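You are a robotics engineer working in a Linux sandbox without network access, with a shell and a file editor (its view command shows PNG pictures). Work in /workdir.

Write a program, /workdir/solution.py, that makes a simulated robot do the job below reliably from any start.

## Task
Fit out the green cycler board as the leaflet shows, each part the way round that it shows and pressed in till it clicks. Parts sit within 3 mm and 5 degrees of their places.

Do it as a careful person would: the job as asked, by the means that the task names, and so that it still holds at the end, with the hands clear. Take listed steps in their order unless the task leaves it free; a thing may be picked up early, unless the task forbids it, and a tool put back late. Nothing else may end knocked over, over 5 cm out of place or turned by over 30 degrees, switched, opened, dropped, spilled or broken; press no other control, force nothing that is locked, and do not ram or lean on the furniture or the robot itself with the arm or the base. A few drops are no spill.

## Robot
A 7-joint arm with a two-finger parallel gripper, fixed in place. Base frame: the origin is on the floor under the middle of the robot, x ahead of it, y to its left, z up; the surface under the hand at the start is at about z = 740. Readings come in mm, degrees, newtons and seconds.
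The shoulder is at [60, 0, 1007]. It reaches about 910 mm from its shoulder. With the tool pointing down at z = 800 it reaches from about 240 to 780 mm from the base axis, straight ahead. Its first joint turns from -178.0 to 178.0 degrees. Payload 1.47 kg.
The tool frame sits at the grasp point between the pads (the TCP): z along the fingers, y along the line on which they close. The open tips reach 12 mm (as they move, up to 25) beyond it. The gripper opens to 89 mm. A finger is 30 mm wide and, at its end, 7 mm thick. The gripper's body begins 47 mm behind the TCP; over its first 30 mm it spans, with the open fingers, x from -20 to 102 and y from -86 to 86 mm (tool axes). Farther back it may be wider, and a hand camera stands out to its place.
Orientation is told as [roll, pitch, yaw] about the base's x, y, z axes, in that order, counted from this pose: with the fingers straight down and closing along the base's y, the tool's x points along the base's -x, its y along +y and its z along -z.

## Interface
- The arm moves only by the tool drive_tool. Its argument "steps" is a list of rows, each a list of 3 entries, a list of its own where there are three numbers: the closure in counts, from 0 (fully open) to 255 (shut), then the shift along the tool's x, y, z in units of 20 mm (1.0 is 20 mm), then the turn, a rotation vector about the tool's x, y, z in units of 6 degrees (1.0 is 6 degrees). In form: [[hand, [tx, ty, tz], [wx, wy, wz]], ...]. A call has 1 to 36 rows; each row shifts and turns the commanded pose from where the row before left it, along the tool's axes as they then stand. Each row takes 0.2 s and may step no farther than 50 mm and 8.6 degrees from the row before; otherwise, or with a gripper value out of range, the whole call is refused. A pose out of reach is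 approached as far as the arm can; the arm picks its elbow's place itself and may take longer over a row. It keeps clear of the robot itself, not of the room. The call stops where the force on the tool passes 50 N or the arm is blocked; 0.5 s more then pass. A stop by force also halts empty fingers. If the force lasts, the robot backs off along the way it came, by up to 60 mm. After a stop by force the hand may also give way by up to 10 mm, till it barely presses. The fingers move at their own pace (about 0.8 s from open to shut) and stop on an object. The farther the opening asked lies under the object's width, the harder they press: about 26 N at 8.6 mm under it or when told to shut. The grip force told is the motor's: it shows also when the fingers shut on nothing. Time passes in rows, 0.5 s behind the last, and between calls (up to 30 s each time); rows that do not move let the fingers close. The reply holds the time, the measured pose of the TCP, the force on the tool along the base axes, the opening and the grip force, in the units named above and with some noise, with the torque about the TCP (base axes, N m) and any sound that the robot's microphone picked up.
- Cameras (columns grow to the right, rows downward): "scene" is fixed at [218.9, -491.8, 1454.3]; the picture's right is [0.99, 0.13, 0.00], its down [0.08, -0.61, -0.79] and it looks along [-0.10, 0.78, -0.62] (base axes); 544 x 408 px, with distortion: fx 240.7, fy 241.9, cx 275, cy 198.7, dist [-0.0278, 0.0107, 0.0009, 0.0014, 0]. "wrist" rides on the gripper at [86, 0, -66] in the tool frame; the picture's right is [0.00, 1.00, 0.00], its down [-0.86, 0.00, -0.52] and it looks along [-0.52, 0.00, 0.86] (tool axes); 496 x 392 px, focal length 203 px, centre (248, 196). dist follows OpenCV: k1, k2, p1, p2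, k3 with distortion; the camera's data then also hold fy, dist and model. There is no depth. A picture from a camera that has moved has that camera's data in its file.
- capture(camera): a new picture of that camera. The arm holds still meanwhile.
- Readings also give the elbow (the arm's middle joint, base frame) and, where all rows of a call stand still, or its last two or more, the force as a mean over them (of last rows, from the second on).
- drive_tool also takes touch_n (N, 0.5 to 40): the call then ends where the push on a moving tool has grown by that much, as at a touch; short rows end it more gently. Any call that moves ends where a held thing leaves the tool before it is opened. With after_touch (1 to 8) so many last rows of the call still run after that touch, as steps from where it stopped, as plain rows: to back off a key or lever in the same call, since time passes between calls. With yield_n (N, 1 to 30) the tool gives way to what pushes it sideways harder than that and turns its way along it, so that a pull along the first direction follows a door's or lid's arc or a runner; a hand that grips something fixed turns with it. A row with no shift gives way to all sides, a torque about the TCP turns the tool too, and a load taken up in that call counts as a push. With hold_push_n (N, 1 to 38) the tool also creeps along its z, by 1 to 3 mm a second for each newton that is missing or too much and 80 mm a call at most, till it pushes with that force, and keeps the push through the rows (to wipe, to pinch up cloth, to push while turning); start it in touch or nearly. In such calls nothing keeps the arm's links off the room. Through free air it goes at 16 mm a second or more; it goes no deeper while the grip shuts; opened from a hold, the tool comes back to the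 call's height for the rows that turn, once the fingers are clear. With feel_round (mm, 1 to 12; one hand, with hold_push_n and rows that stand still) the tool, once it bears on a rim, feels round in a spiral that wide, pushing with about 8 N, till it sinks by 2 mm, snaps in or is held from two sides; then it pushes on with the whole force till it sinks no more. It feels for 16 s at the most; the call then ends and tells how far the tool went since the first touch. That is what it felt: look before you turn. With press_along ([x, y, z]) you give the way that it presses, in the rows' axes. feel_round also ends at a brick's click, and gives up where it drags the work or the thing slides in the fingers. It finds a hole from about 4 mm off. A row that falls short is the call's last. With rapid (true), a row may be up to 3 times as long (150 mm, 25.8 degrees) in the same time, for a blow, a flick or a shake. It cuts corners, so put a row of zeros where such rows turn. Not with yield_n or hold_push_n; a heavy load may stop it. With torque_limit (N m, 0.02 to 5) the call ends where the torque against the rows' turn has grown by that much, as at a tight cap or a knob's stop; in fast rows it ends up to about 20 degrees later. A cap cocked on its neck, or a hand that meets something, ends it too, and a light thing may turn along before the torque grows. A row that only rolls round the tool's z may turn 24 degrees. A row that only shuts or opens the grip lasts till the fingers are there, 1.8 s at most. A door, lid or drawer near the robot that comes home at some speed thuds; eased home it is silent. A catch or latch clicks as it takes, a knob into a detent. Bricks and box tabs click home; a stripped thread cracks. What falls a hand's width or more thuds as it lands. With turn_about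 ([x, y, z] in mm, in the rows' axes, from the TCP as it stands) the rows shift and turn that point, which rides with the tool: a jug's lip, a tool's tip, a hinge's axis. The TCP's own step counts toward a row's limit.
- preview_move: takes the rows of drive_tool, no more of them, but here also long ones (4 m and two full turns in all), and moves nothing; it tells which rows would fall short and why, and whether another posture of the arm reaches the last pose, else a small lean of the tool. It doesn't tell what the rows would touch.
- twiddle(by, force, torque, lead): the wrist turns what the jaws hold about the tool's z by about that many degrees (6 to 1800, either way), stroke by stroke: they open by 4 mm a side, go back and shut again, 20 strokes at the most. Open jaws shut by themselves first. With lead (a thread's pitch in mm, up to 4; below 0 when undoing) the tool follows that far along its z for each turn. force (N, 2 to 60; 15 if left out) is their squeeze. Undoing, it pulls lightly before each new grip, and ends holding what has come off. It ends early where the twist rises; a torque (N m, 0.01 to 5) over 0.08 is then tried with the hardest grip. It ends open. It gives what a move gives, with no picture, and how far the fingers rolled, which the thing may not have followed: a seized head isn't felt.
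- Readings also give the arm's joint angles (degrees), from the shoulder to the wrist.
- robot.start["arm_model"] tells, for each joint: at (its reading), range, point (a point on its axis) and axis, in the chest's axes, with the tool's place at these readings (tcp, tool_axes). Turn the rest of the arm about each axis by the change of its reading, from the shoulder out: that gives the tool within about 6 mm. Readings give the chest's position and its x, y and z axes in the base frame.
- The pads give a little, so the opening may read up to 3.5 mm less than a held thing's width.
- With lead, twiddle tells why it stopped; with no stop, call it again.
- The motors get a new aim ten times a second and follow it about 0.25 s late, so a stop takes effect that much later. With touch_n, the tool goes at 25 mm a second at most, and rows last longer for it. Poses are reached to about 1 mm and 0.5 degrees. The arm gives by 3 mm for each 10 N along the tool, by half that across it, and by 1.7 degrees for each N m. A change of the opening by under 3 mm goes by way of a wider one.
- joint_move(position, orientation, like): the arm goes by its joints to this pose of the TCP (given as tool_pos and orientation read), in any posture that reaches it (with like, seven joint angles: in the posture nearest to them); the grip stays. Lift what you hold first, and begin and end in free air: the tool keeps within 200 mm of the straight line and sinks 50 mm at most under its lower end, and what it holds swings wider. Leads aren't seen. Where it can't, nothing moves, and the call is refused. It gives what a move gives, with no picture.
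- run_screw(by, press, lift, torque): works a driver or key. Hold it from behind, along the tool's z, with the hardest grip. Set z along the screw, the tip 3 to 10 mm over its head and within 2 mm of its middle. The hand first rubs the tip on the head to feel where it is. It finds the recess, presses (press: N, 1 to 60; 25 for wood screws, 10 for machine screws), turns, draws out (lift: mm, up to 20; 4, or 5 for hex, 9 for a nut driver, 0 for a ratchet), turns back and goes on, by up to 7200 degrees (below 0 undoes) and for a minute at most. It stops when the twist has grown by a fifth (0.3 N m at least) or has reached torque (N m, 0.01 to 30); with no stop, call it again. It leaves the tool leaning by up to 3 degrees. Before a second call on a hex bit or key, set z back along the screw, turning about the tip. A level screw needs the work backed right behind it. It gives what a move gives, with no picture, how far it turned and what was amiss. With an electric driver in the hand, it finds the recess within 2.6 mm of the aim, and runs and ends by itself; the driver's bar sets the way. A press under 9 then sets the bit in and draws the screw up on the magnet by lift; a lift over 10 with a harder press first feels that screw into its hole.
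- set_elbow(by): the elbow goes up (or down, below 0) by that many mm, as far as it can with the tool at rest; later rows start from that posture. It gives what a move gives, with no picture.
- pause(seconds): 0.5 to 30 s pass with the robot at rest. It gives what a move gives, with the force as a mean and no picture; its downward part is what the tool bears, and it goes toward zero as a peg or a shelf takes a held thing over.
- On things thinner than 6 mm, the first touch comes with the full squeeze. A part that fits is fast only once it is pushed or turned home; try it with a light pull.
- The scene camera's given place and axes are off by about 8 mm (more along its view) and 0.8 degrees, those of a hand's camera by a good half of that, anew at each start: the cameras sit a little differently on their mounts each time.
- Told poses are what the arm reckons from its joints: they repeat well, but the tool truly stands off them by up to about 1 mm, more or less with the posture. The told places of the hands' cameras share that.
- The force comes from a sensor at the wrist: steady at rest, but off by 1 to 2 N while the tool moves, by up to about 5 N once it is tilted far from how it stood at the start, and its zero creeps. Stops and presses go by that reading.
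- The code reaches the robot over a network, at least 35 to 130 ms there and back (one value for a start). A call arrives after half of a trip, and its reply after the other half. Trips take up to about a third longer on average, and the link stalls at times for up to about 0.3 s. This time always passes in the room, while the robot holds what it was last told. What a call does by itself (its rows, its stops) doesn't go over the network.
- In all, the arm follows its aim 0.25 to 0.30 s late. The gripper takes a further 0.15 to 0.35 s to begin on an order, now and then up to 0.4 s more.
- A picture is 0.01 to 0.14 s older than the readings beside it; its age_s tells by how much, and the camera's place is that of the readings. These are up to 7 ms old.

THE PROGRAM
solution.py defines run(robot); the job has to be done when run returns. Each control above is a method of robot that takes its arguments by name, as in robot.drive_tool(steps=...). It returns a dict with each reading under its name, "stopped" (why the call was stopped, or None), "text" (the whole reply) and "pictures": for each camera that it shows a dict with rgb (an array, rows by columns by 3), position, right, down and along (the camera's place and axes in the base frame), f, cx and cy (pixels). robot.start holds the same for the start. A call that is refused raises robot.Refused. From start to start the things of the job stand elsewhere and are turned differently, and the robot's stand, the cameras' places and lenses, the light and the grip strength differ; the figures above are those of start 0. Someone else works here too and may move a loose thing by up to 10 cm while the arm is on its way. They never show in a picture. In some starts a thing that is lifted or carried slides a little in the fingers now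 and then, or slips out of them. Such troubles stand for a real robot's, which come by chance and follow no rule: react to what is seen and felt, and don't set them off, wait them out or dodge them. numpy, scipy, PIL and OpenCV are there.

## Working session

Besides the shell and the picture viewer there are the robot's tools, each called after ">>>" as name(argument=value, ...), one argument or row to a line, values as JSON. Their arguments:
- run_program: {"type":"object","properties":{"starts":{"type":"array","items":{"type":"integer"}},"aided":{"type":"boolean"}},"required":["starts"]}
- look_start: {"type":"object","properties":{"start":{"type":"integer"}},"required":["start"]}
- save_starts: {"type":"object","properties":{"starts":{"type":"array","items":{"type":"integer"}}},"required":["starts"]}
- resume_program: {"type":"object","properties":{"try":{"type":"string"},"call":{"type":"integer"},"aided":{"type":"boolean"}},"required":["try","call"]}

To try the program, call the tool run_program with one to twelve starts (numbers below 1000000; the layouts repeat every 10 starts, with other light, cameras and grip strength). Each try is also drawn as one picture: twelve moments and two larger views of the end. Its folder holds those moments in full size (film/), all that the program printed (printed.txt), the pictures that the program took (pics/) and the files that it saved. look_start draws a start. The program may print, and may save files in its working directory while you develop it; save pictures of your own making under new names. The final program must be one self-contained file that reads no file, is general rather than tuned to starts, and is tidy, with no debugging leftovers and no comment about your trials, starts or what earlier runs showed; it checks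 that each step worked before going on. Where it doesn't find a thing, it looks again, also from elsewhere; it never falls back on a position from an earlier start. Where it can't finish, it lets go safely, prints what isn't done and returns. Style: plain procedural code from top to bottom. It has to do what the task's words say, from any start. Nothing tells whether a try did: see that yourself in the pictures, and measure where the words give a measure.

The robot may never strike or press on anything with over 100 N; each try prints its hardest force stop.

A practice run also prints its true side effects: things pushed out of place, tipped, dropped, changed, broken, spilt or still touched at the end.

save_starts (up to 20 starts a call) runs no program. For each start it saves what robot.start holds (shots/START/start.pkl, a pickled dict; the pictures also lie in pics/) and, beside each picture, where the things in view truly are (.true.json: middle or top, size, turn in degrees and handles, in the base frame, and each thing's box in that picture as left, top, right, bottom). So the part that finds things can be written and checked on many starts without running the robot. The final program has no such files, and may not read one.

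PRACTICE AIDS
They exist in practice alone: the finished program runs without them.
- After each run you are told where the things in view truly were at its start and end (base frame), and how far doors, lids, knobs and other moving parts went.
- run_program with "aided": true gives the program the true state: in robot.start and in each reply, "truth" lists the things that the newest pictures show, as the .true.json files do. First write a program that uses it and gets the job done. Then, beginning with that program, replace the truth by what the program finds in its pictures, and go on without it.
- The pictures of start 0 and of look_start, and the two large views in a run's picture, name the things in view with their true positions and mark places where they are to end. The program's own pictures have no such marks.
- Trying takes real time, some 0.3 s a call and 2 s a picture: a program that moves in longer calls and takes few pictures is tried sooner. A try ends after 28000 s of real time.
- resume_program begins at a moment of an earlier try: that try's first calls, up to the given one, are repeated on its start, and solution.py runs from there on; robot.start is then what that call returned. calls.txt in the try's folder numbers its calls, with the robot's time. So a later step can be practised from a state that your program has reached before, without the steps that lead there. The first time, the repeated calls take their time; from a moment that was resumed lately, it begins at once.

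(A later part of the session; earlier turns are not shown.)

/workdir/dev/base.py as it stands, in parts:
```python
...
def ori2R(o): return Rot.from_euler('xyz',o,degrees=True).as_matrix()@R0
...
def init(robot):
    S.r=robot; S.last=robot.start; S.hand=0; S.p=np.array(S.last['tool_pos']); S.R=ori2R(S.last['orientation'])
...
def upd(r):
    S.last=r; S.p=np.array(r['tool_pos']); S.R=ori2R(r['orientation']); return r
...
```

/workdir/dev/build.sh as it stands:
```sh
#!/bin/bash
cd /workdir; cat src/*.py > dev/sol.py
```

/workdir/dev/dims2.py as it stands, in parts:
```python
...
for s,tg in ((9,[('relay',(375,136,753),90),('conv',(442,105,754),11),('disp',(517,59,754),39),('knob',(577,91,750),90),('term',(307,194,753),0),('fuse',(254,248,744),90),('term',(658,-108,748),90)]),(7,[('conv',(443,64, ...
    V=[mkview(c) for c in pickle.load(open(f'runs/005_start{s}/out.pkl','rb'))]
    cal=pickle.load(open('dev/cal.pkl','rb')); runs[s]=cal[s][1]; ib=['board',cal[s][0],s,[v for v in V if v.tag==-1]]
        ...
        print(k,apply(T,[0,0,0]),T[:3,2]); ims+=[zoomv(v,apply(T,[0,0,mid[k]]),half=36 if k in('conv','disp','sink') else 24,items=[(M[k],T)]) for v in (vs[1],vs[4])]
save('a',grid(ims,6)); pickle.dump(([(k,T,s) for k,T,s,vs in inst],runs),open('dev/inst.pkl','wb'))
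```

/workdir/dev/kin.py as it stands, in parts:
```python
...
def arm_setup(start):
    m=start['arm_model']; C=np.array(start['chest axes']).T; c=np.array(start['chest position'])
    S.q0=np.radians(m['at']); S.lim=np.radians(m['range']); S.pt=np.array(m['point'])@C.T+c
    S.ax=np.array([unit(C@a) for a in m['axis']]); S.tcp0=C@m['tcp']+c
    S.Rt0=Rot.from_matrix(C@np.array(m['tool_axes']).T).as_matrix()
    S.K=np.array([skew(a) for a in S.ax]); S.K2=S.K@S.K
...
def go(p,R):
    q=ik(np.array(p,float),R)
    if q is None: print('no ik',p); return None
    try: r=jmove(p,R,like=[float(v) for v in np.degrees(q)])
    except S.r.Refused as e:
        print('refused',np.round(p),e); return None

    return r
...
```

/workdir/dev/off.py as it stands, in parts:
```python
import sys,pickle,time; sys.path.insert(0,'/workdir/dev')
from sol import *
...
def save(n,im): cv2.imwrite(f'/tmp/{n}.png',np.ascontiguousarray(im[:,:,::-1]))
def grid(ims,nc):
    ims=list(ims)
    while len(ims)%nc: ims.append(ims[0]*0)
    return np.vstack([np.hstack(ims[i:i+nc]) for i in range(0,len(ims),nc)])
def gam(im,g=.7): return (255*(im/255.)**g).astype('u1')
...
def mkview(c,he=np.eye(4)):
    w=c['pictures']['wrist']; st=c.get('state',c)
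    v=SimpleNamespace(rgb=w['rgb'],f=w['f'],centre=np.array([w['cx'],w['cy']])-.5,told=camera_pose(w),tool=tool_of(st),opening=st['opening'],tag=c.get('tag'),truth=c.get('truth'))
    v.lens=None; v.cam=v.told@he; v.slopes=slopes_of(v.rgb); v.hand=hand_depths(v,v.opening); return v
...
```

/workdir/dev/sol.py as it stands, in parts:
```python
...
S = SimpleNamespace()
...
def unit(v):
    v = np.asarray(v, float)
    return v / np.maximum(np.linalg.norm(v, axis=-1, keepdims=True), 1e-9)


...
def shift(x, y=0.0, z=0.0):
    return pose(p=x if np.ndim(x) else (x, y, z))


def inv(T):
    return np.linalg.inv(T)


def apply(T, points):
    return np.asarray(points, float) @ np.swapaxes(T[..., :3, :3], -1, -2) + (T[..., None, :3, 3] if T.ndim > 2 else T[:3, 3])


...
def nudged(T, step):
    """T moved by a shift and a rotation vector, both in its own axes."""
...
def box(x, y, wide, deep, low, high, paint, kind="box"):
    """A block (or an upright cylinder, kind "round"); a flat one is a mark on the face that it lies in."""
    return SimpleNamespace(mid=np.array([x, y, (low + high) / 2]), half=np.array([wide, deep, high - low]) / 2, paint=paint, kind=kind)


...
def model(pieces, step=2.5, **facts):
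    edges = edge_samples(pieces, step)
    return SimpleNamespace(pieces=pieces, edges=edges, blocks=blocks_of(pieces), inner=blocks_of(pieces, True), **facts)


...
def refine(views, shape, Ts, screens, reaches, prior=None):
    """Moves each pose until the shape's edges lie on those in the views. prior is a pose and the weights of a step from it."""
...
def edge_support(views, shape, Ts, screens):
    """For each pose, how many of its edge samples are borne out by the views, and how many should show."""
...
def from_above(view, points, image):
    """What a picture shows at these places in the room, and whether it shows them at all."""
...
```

View /tmp/a.png

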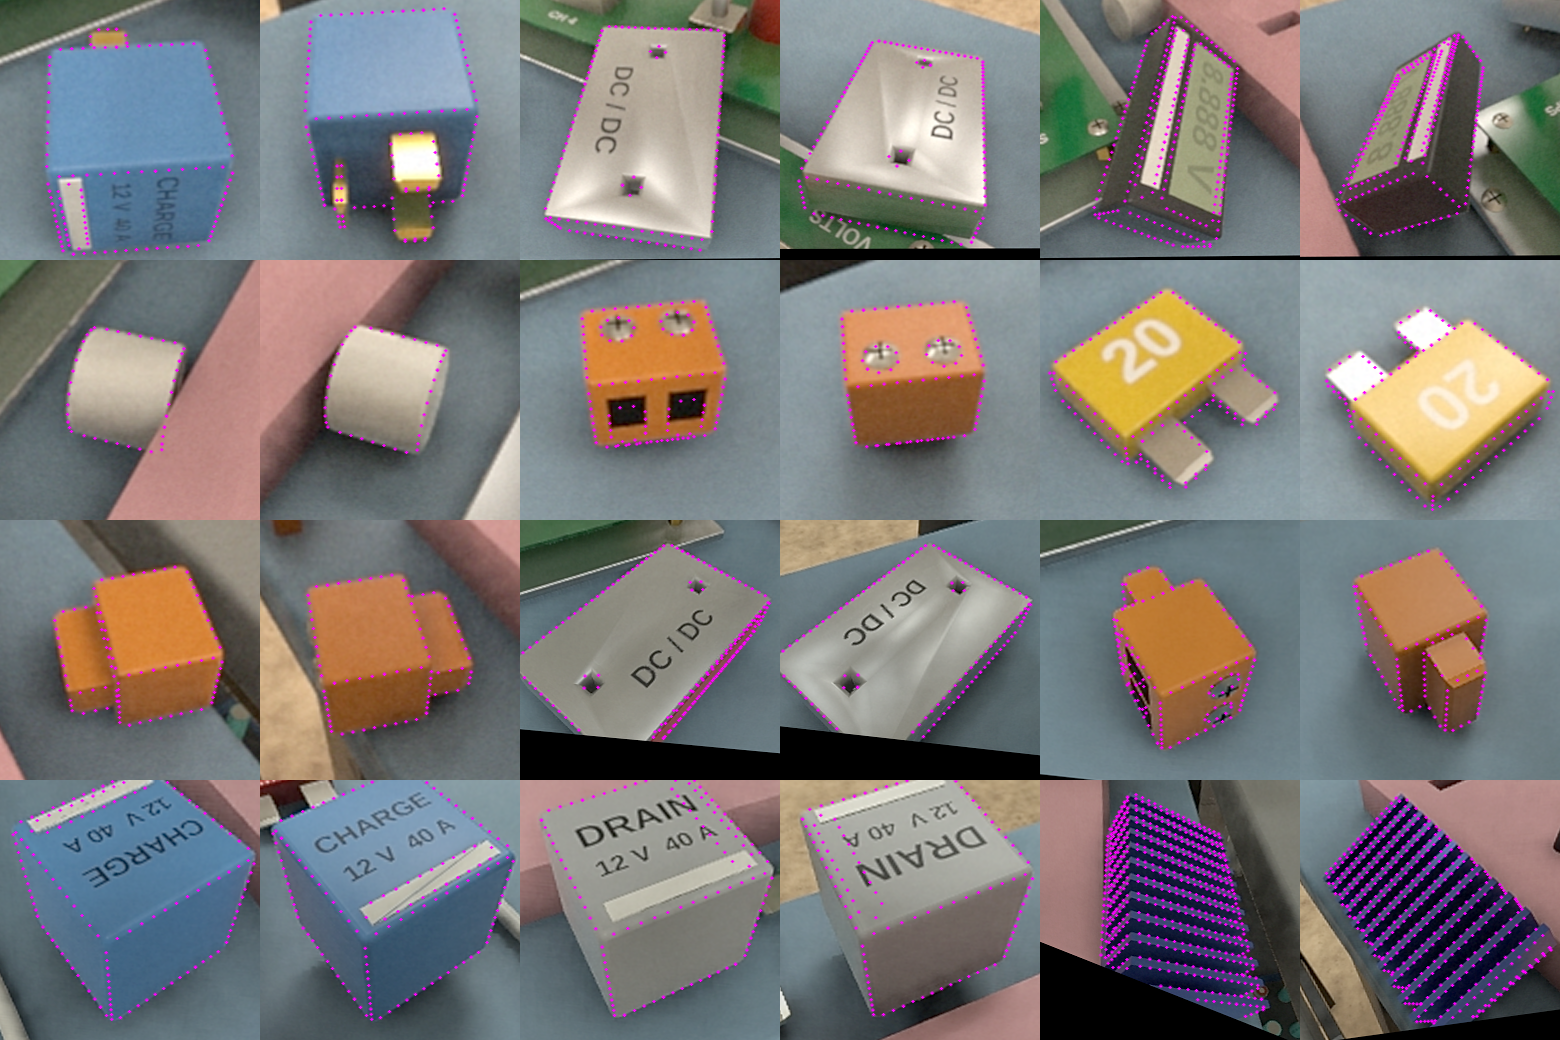

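```bash
cd /workdir; cat > /tmp/f.py <<'EOF'
import sys; sys.path.insert(0,'/workdir/dev')
from off import *
inst,runs=pickle.load(open('dev/inst.pkl','rb'))
V={s:[mkview(c,runs[s]) for c in pickle.load(open(f'runs/005_start{s}/out.pkl','rb'))] for s in (9,7)}
I={s:[i for i in inst if i[2]==s and i[0]!='board'] for s in (9,7)}
# display refit
vs=[v for v in V[9] if v.tag==2]; rng=np.random.default_rng(0)
best=[]
for h in (11,12,13,14):
  M=model([box(0,0,56,26,0,h,'b'),box(0,3,48,15.5,h,h,'l'),box(0,-9.4,48,4.4,h,h,'w')])
  Ts=nudged(I[9][2][1]@shift(0,0,13.4-h),rng.normal(size=(80,6))*[2,2,2,.1,.1,.1]); Ts=refine(vs,M,Ts,[],[8,6,5,4,3,2,2]); f,n=edge_support(vs,M,Ts,[]); k=np.argmax(f/n); print(h,(f/n)[k]); best.append(((f/n)[k],Ts[k]@shift(0,0,h-13)))
I[9][2]=('disp',max(best,key=lambda b:b[0])[1],9); print(I[9][2][1])
pickle.dump(I,open('dev/inst2.pkl','wb'))
def face(s,i,org,ax,ay,half):
    T=I[s][i][1]; n=np.cross(ax,ay); vs=[v for v in V[s] if v.tag==i]
    v=max(vs,key=lambda v:unit(apply(inv(T),v.cam[:3,3])-org)@n)
    g=(np.arange(400)+.5-200)/200*half; X,Y=np.meshgrid(g,-g)
    im=gam(from_above(v,apply(T,np.array(org)+X[...,None]*ax+Y[...,None]*ay),v.rgb)[0])
    for k in range(-30,31,5):
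        p=int(200+k/half*200); cv2.line(im,(p,0),(p,400),(255,255,0) if k else (255,0,0),1) if k%10==0 else cv2.line(im,(p,0),(p,15),(255,255,0),1); cv2.line(im,(0,p),(400 if k%10==0 else 15,p),(255,255,0) if k else (255,0,0),1)
    return im
x,y,z=np.eye(3)
save('a',grid([face(9,4,(0,-8.4,0),x,z,20),face(9,2,(0,0,13),x,y,32),face(9,2,(0,-13,0),x,z,32),face(9,1,(0,-18,0),x,z,32),face(7,0,(0,0,12.7),x,y,32),face(7,2,(0,0,25.6),x,y,20),face(9,5,(0,-4.5,0),x,z,25) ,face(9,5,(0,4.5,0),-x,z,25)],4))
EOF
python3 /tmp/f.py
```

```text
11 0.46810693041136864
12 0.47659157643693434
13 0.43203131620235197
14 0.5162906135692955
[[ -0.99   0.14  -0.03 516.33]
 [ -0.09  -0.77  -0.63  59.2 ]
 [ -0.11  -0.62   0.77 752.76]
 [  0.     0.     0.     1.  ]]
```

View /tmp/a.png

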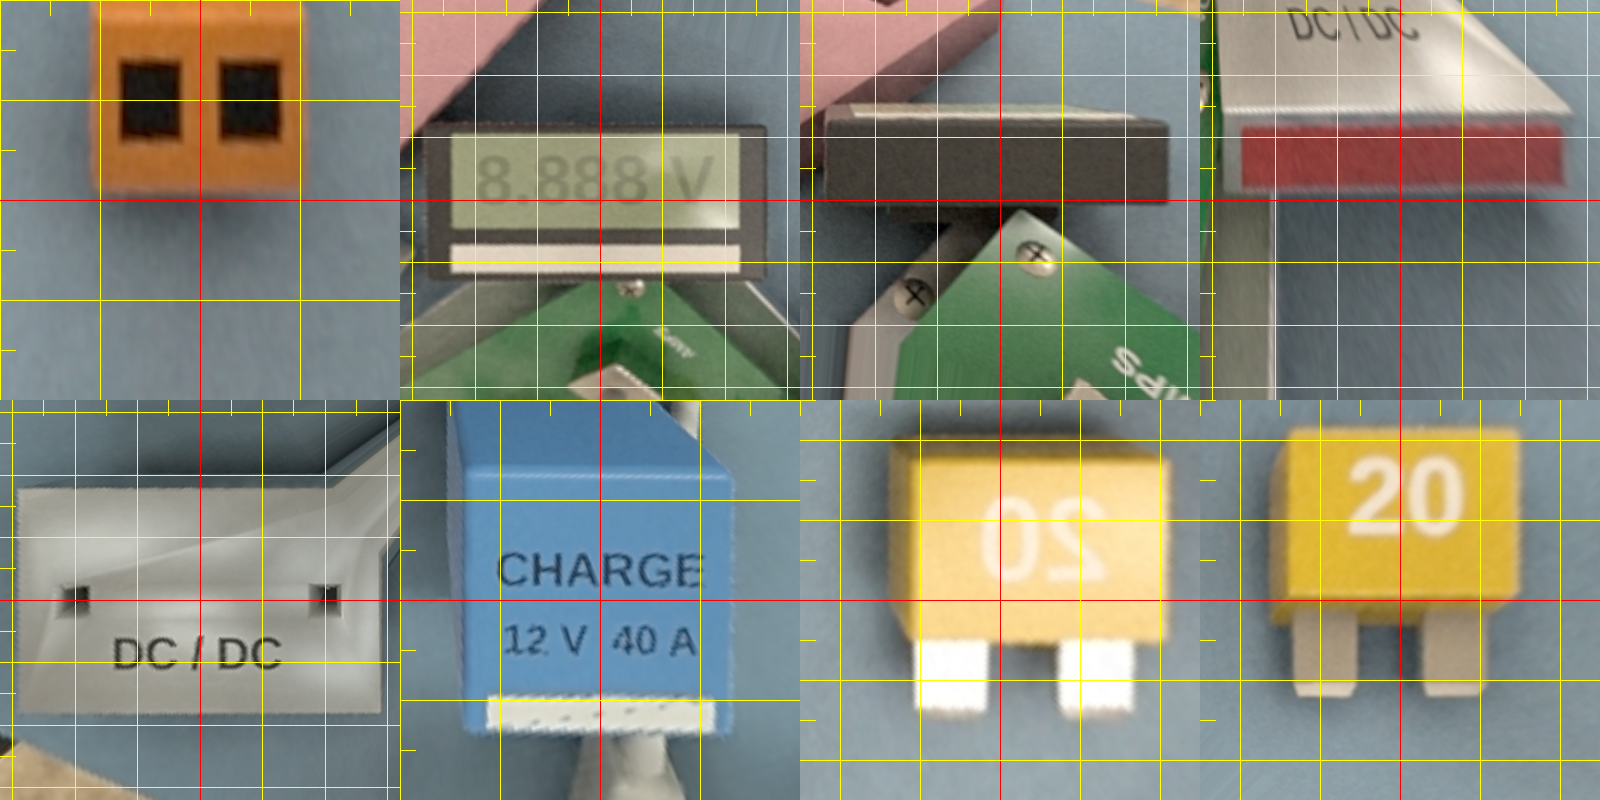

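```bash
cd /workdir
cat dev/base.py dev/kin.py > solution.py; cat >> solution.py <<'EOF'
def run(robot):
    init(robot); arm_setup(robot.start)
    np.set_printoptions(precision=2,suppress=True,linewidth=170)
    v=unit([1,1,0]); u=unit([1,-1,0]); z=np.array([0,0,1.])
    R=ori2R([0,0,-135]); p=u*140+v*345+z*880
    go(p,R)
    def d(rows,**k):
        r=upd(robot.drive_tool(steps=rows,**k)); print(round(r['t'],1),R.T@(S.p-p),np.degrees(Rot.from_matrix(R.T@S.R).as_rotvec()),r['ft_force'],r['opening'],r['stopped']); return r
    Z=[0,[0,0,0],[0,0,0]]
    d([Z]);d([Z]*3)
    print('small');
    for i in range(4): d([[0,[.015,0,0],[0,0,0]],Z])
    for i in range(3): d([[0,[0,-.05,0],[0,0,0]],Z])
    for i in range(2): d([[0,[0,0,0],[0,0,.1]],Z])
    print('big'); d([[0,[1,0,0],[0,0,0]]]); d([Z]); d([[0,[-1,0,0],[0,0,0]],Z]); d([Z])
    out=[]
    for h in (50,100,130,160,190,220,255):
        r=robot.drive_tool(steps=[[h,[0,0,0],[0,0,0]]]); out.append((h,r['opening'],round(r['t'],1)))
    print(out)
    d([[255,[0,0,2],[0,0,0]]]*2+[[255,[0,0,1],[0,0,0]]])
    r=d([[255,[0,0,.1],[0,0,0]]]*12,touch_n=3); print(r['text'])
    Z[0]=255
    d([Z]*3); d([[255,[0,0,.05],[0,0,0]],Z,Z,Z]); d([[255,[0,0,.05],[0,0,0]],Z,Z,Z]); d([[255,[0,0,-1],[0,0,0]],Z])
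    print(robot.preview_move(steps=[[255,[0,0,-30],[0,0,0]]]))
EOF
```

```text
(no output)
```

>>> run_program(
  starts=[0],
)

```text
start 0: the program ran to its end; ended at 34 s after 30 calls; force stops 0; side effects: none; picture: runs/006_start0/film.png
truly, at the start (base frame, mm): blue relay middle [356.0, 183.0, 758.0], turned -150.0 degrees; red fuse middle [298.0, 560.0, 744.0], turned 23.0 degrees; terminal block middle [413.0, 34.0, 753.0], turned -2.0 degrees; grey relay middle [234.0, 299.0, 758.0], turned 116.0 degrees; yellow fuse middle [429.0, 125.0, 747.0], turned -2.0 degrees; terminal block middle [702.0, 127.0, 751.0], turned -126.0 degrees; grey relay middle [269.0, 182.0, 758.0], turned 54.0 degrees; blue fuse middle [343.0, 646.0, 744.0], turned 179.0 degrees; terminal block middle [772.0, 214.0, 753.0], turned 15.0 degrees; blue relay middle [363.0, 563.0, 758.0], turned 97.0 degrees; green fuse middle [78.0, 477.0, 744.0], turned -49.0 degrees; terminal block middle [259.0, 251.0, 753.0], turned 84.0 degrees; converter module middle [623.0, 112.0, 760.0], turned -48.0 degrees; display module middle [371.0, 89.0, 750.0], turned 111.0 degrees; red knob middle [387.0, 237.0, 764.0], turned 146.0 degrees; white knob middle [399.0, 321.0, 764.0], turned -23.0 degrees
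truly, at the end (base frame, mm): blue relay middle [356.0, 183.0, 758.0], turned -150.0 degrees; terminal block middle [413.0, 34.0, 753.0], turned -2.0 degrees; grey relay middle [234.0, 299.0, 758.0], turned 116.0 degrees; yellow fuse middle [429.0, 125.0, 747.0], turned -2.0 degrees; terminal block middle [702.0, 127.0, 751.0], turned -126.0 degrees; grey relay middle [269.0, 182.0, 758.0], turned 54.0 degrees; terminal block middle [772.0, 214.0, 753.0], turned 15.0 degrees; green fuse middle [78.0, 477.0, 744.0], turned -49.0 degrees; terminal block middle [259.0, 251.0, 753.0], turned 84.0 degrees; converter module middle [623.0, 112.0, 760.0], turned -48.0 degrees; display module middle [371.0, 89.0, 750.0], turned 111.0 degrees; red knob middle [387.0, 237.0, 764.0], turned 146.0 degrees; heat sink middle [541.0, 136.0, 751.0], turned 46.0 degrees; module holder middle [593.0, 28.0, 752.0], turned -48.0 degrees; relay holder middle [215.0, 444.0, 748.0], turned -45.0 degrees; cycler board leaflet middle [567.0, 416.0, 873.0], turned -45.0 degrees
0.22 -0.1 ] [0.2 0.  0. ] [0.0, 0.2, 0.2] 88.9 None
7.8 [ 0.92  0.43 -0.1 ] [0.2 0.  0. ] [0.0, 0.4, 0.2] 88.9 None
8.8 [ 0.92  0.43 -0.1 ] [0.2 0.  0. ] [-0.1, 0.3, -0.1] 88.9 None
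9.8 [ 0.99 -1.19  0.  ] [0.2 0.  0. ] [0.1, 0.1, -0.2] 88.9 None
10.8 [ 1.62 -1.97 -0.2 ] [0.2 0.  0. ] [0.2, 0.0, 0.0] 88.9 None
11.7 [ 1.27 -3.46 -0.1 ] [0.2 0.  0. ] [0.1, -0.1, 0.1] 88.9 None
12.7 [ 1.27 -3.32 -0.1 ] [0.2 0.  0.5] [0.2, 0.2, -0.1] 88.9 None
13.7 [ 1.2  -3.39 -0.1 ] [0.2 0.  1. ] [0.1, 0.0, 0.0] 88.9 None
big
14.4 [21.28 -3.1   0.1 ] [ 0.3 -0.1  1. ] [0.1, 0.0, 0.1] 88.9 None
15.2 [21.14 -2.96  0.  ] [0.2 0.  1. ] [0.0, -0.1, 0.0] 88.9 None
16.2 [ 0.85 -3.03 -0.2 ] [0.2 0.  1. ] [0.3, 0.2, 0.1] 88.9 None
17.0 [ 1.06 -3.1  -0.1 ] [0.2 0.  1. ] [0.2, 0.3, 0.0] 88.9 None
[(50, 72.0, 18.3), (100, 54.0, 19.5), (130, 43.9, 20.7), (160, 32.8, 21.8), (190, 22.7, 22.8), (220, 11.9, 24.1), (255, 0.0, 25.2)]
26.4 [ 1.13 -3.46 99.5 ] [ 0.3 -0.2  1. ] [0.1, 0.2, 0.2] 0.0 None
29.0 [  1.41  -3.32 115.7 ] [0.2 0.  1. ] [0.1, 0.2, 0.5] 0.0 stopped in row 10: the force on the tool changed by as much as was asked; the commanded pose now lies on the row's line, as far along as the tool got
t: 29.0
tool_pos: [341.6, 148.3, 764.3]
orientation: [-0.2, 0.0, -136.0]
ft_force: [0.1, 0.2, 0.5]
ft_torque: [-0.03, 0.0, 0.01]
opening: 0.0
finger_force: 21.0
joint angles: [26.0, -1.5, 1.7, 160.0, 0.7, 21.7, -16.9]
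elbow: [99.0, 20.9, 1301.0]
joints allow a turn about the tool's z of: [190.0, -160.0]
chest position: [-0.0, 0.2, 1007.1]
chest axes: [[1.0, 0.0, 0.0], [0.0, 1.0, 0.0], [0.0, 0.0, 1.0]]
stopped in row 10: the force on the tool changed by as much as was asked; the commanded pose now lies on the row's line, as far along as the tool got
30.2 [  1.27  -3.32 115.7 ] [0.2 0.  1. ] [0.2, 0.2, 0.3] 0.0 None
31.5 [  1.27  -3.32 115.7 ] [0.2 0.  1. ] [-0.9, -0.3, 3.0] 0.0 None
32.9 [  1.27  -3.32 115.7 ] [0.2 0.  1. ] [-1.8, -0.9, 5.8] 0.0 None
33.9 [ 0.99 -3.03 98.  ] [0.3 0.  1. ] [-0.1, 0.2, -0.1] 0.0 None
{'stopped': None, 'text': 'would fall short: row 1 (row 1: the arm is stretched; short by 20.0 mm and 0.0 degrees; no clear posture reaches the last pose from here; it does with the tool turned by [21.0, -22.0, 0.0] degrees about the base axes)', 'would fall short': 'row 1 (row 1: the arm is stretched; short by 20.0 mm and 0.0 degrees; no clear posture reaches the last pose from here; it does with the tool turned by [21.0, -22.0, 0.0] degrees about the base axes)', 'pictures': {}}
```

```bash
cd /workdir; ls -la . src dev; cat dev/build.sh
```

```text
.:
total 44
drwxr-xr-x  8 agent agent 4096 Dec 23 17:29 .
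drwxr-xr-x 22 root  root  4096 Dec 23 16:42 ..
drwxr-xr-x  2 agent agent 4096 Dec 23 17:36 dev
drwxr-xr-x  2 agent agent 4096 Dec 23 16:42 pics
drwxr-xr-x 17 agent agent 4096 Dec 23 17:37 runs
drwxr-xr-x 22 agent agent 4096 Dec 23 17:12 shots
-rw-r--r--  1 agent agent 4929 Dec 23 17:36 solution.py
drwxr-xr-x  2 agent agent 4096 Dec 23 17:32 src
drwxr-xr-x  3 agent agent 4096 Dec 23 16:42 start0

dev:
total 76
drwxr-xr-x 2 agent agent  4096 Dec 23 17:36 .
drwxr-xr-x 8 agent agent  4096 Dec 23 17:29 ..
-rw-r--r-- 1 agent agent  1508 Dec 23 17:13 base.py
-rwxr-xr-x 1 agent agent    51 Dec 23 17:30 build.sh
-rw-r--r-- 1 agent agent  4010 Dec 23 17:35 cal.pkl
-rw-r--r-- 1 agent agent  5502 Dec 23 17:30 dims.py
-rw-r--r-- 1 agent agent  4131 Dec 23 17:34 dims2.py
-rw-r--r-- 1 agent agent  2886 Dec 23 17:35 inst.pkl
-rw-r--r-- 1 agent agent  2162 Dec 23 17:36 inst2.pkl
-rw-r--r-- 1 agent agent  2183 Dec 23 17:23 kin.py
-rw-r--r-- 1 agent agent  2143 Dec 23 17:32 off.py
-rw-r--r-- 1 agent agent 20178 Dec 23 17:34 sol.py
-rw-r--r-- 1 agent agent  1437 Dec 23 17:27 util.py

src:
total 36
drwxr-xr-x 2 agent agent 4096 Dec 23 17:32 .
drwxr-xr-x 8 agent agent 4096 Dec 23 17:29 ..
-rw-r--r-- 1 agent agent 6171 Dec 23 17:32 a_shapes.py
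-rw-r--r-- 1 agent agent 6583 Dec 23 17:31 b_edges.py
-rw-r--r-- 1 agent agent 1529 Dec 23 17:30 c_hand.py
-rw-r--r-- 1 agent agent 5895 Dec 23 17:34 d_board.py
#!/bin/bash
cd /workdir; cat src/*.py > dev/sol.py
```

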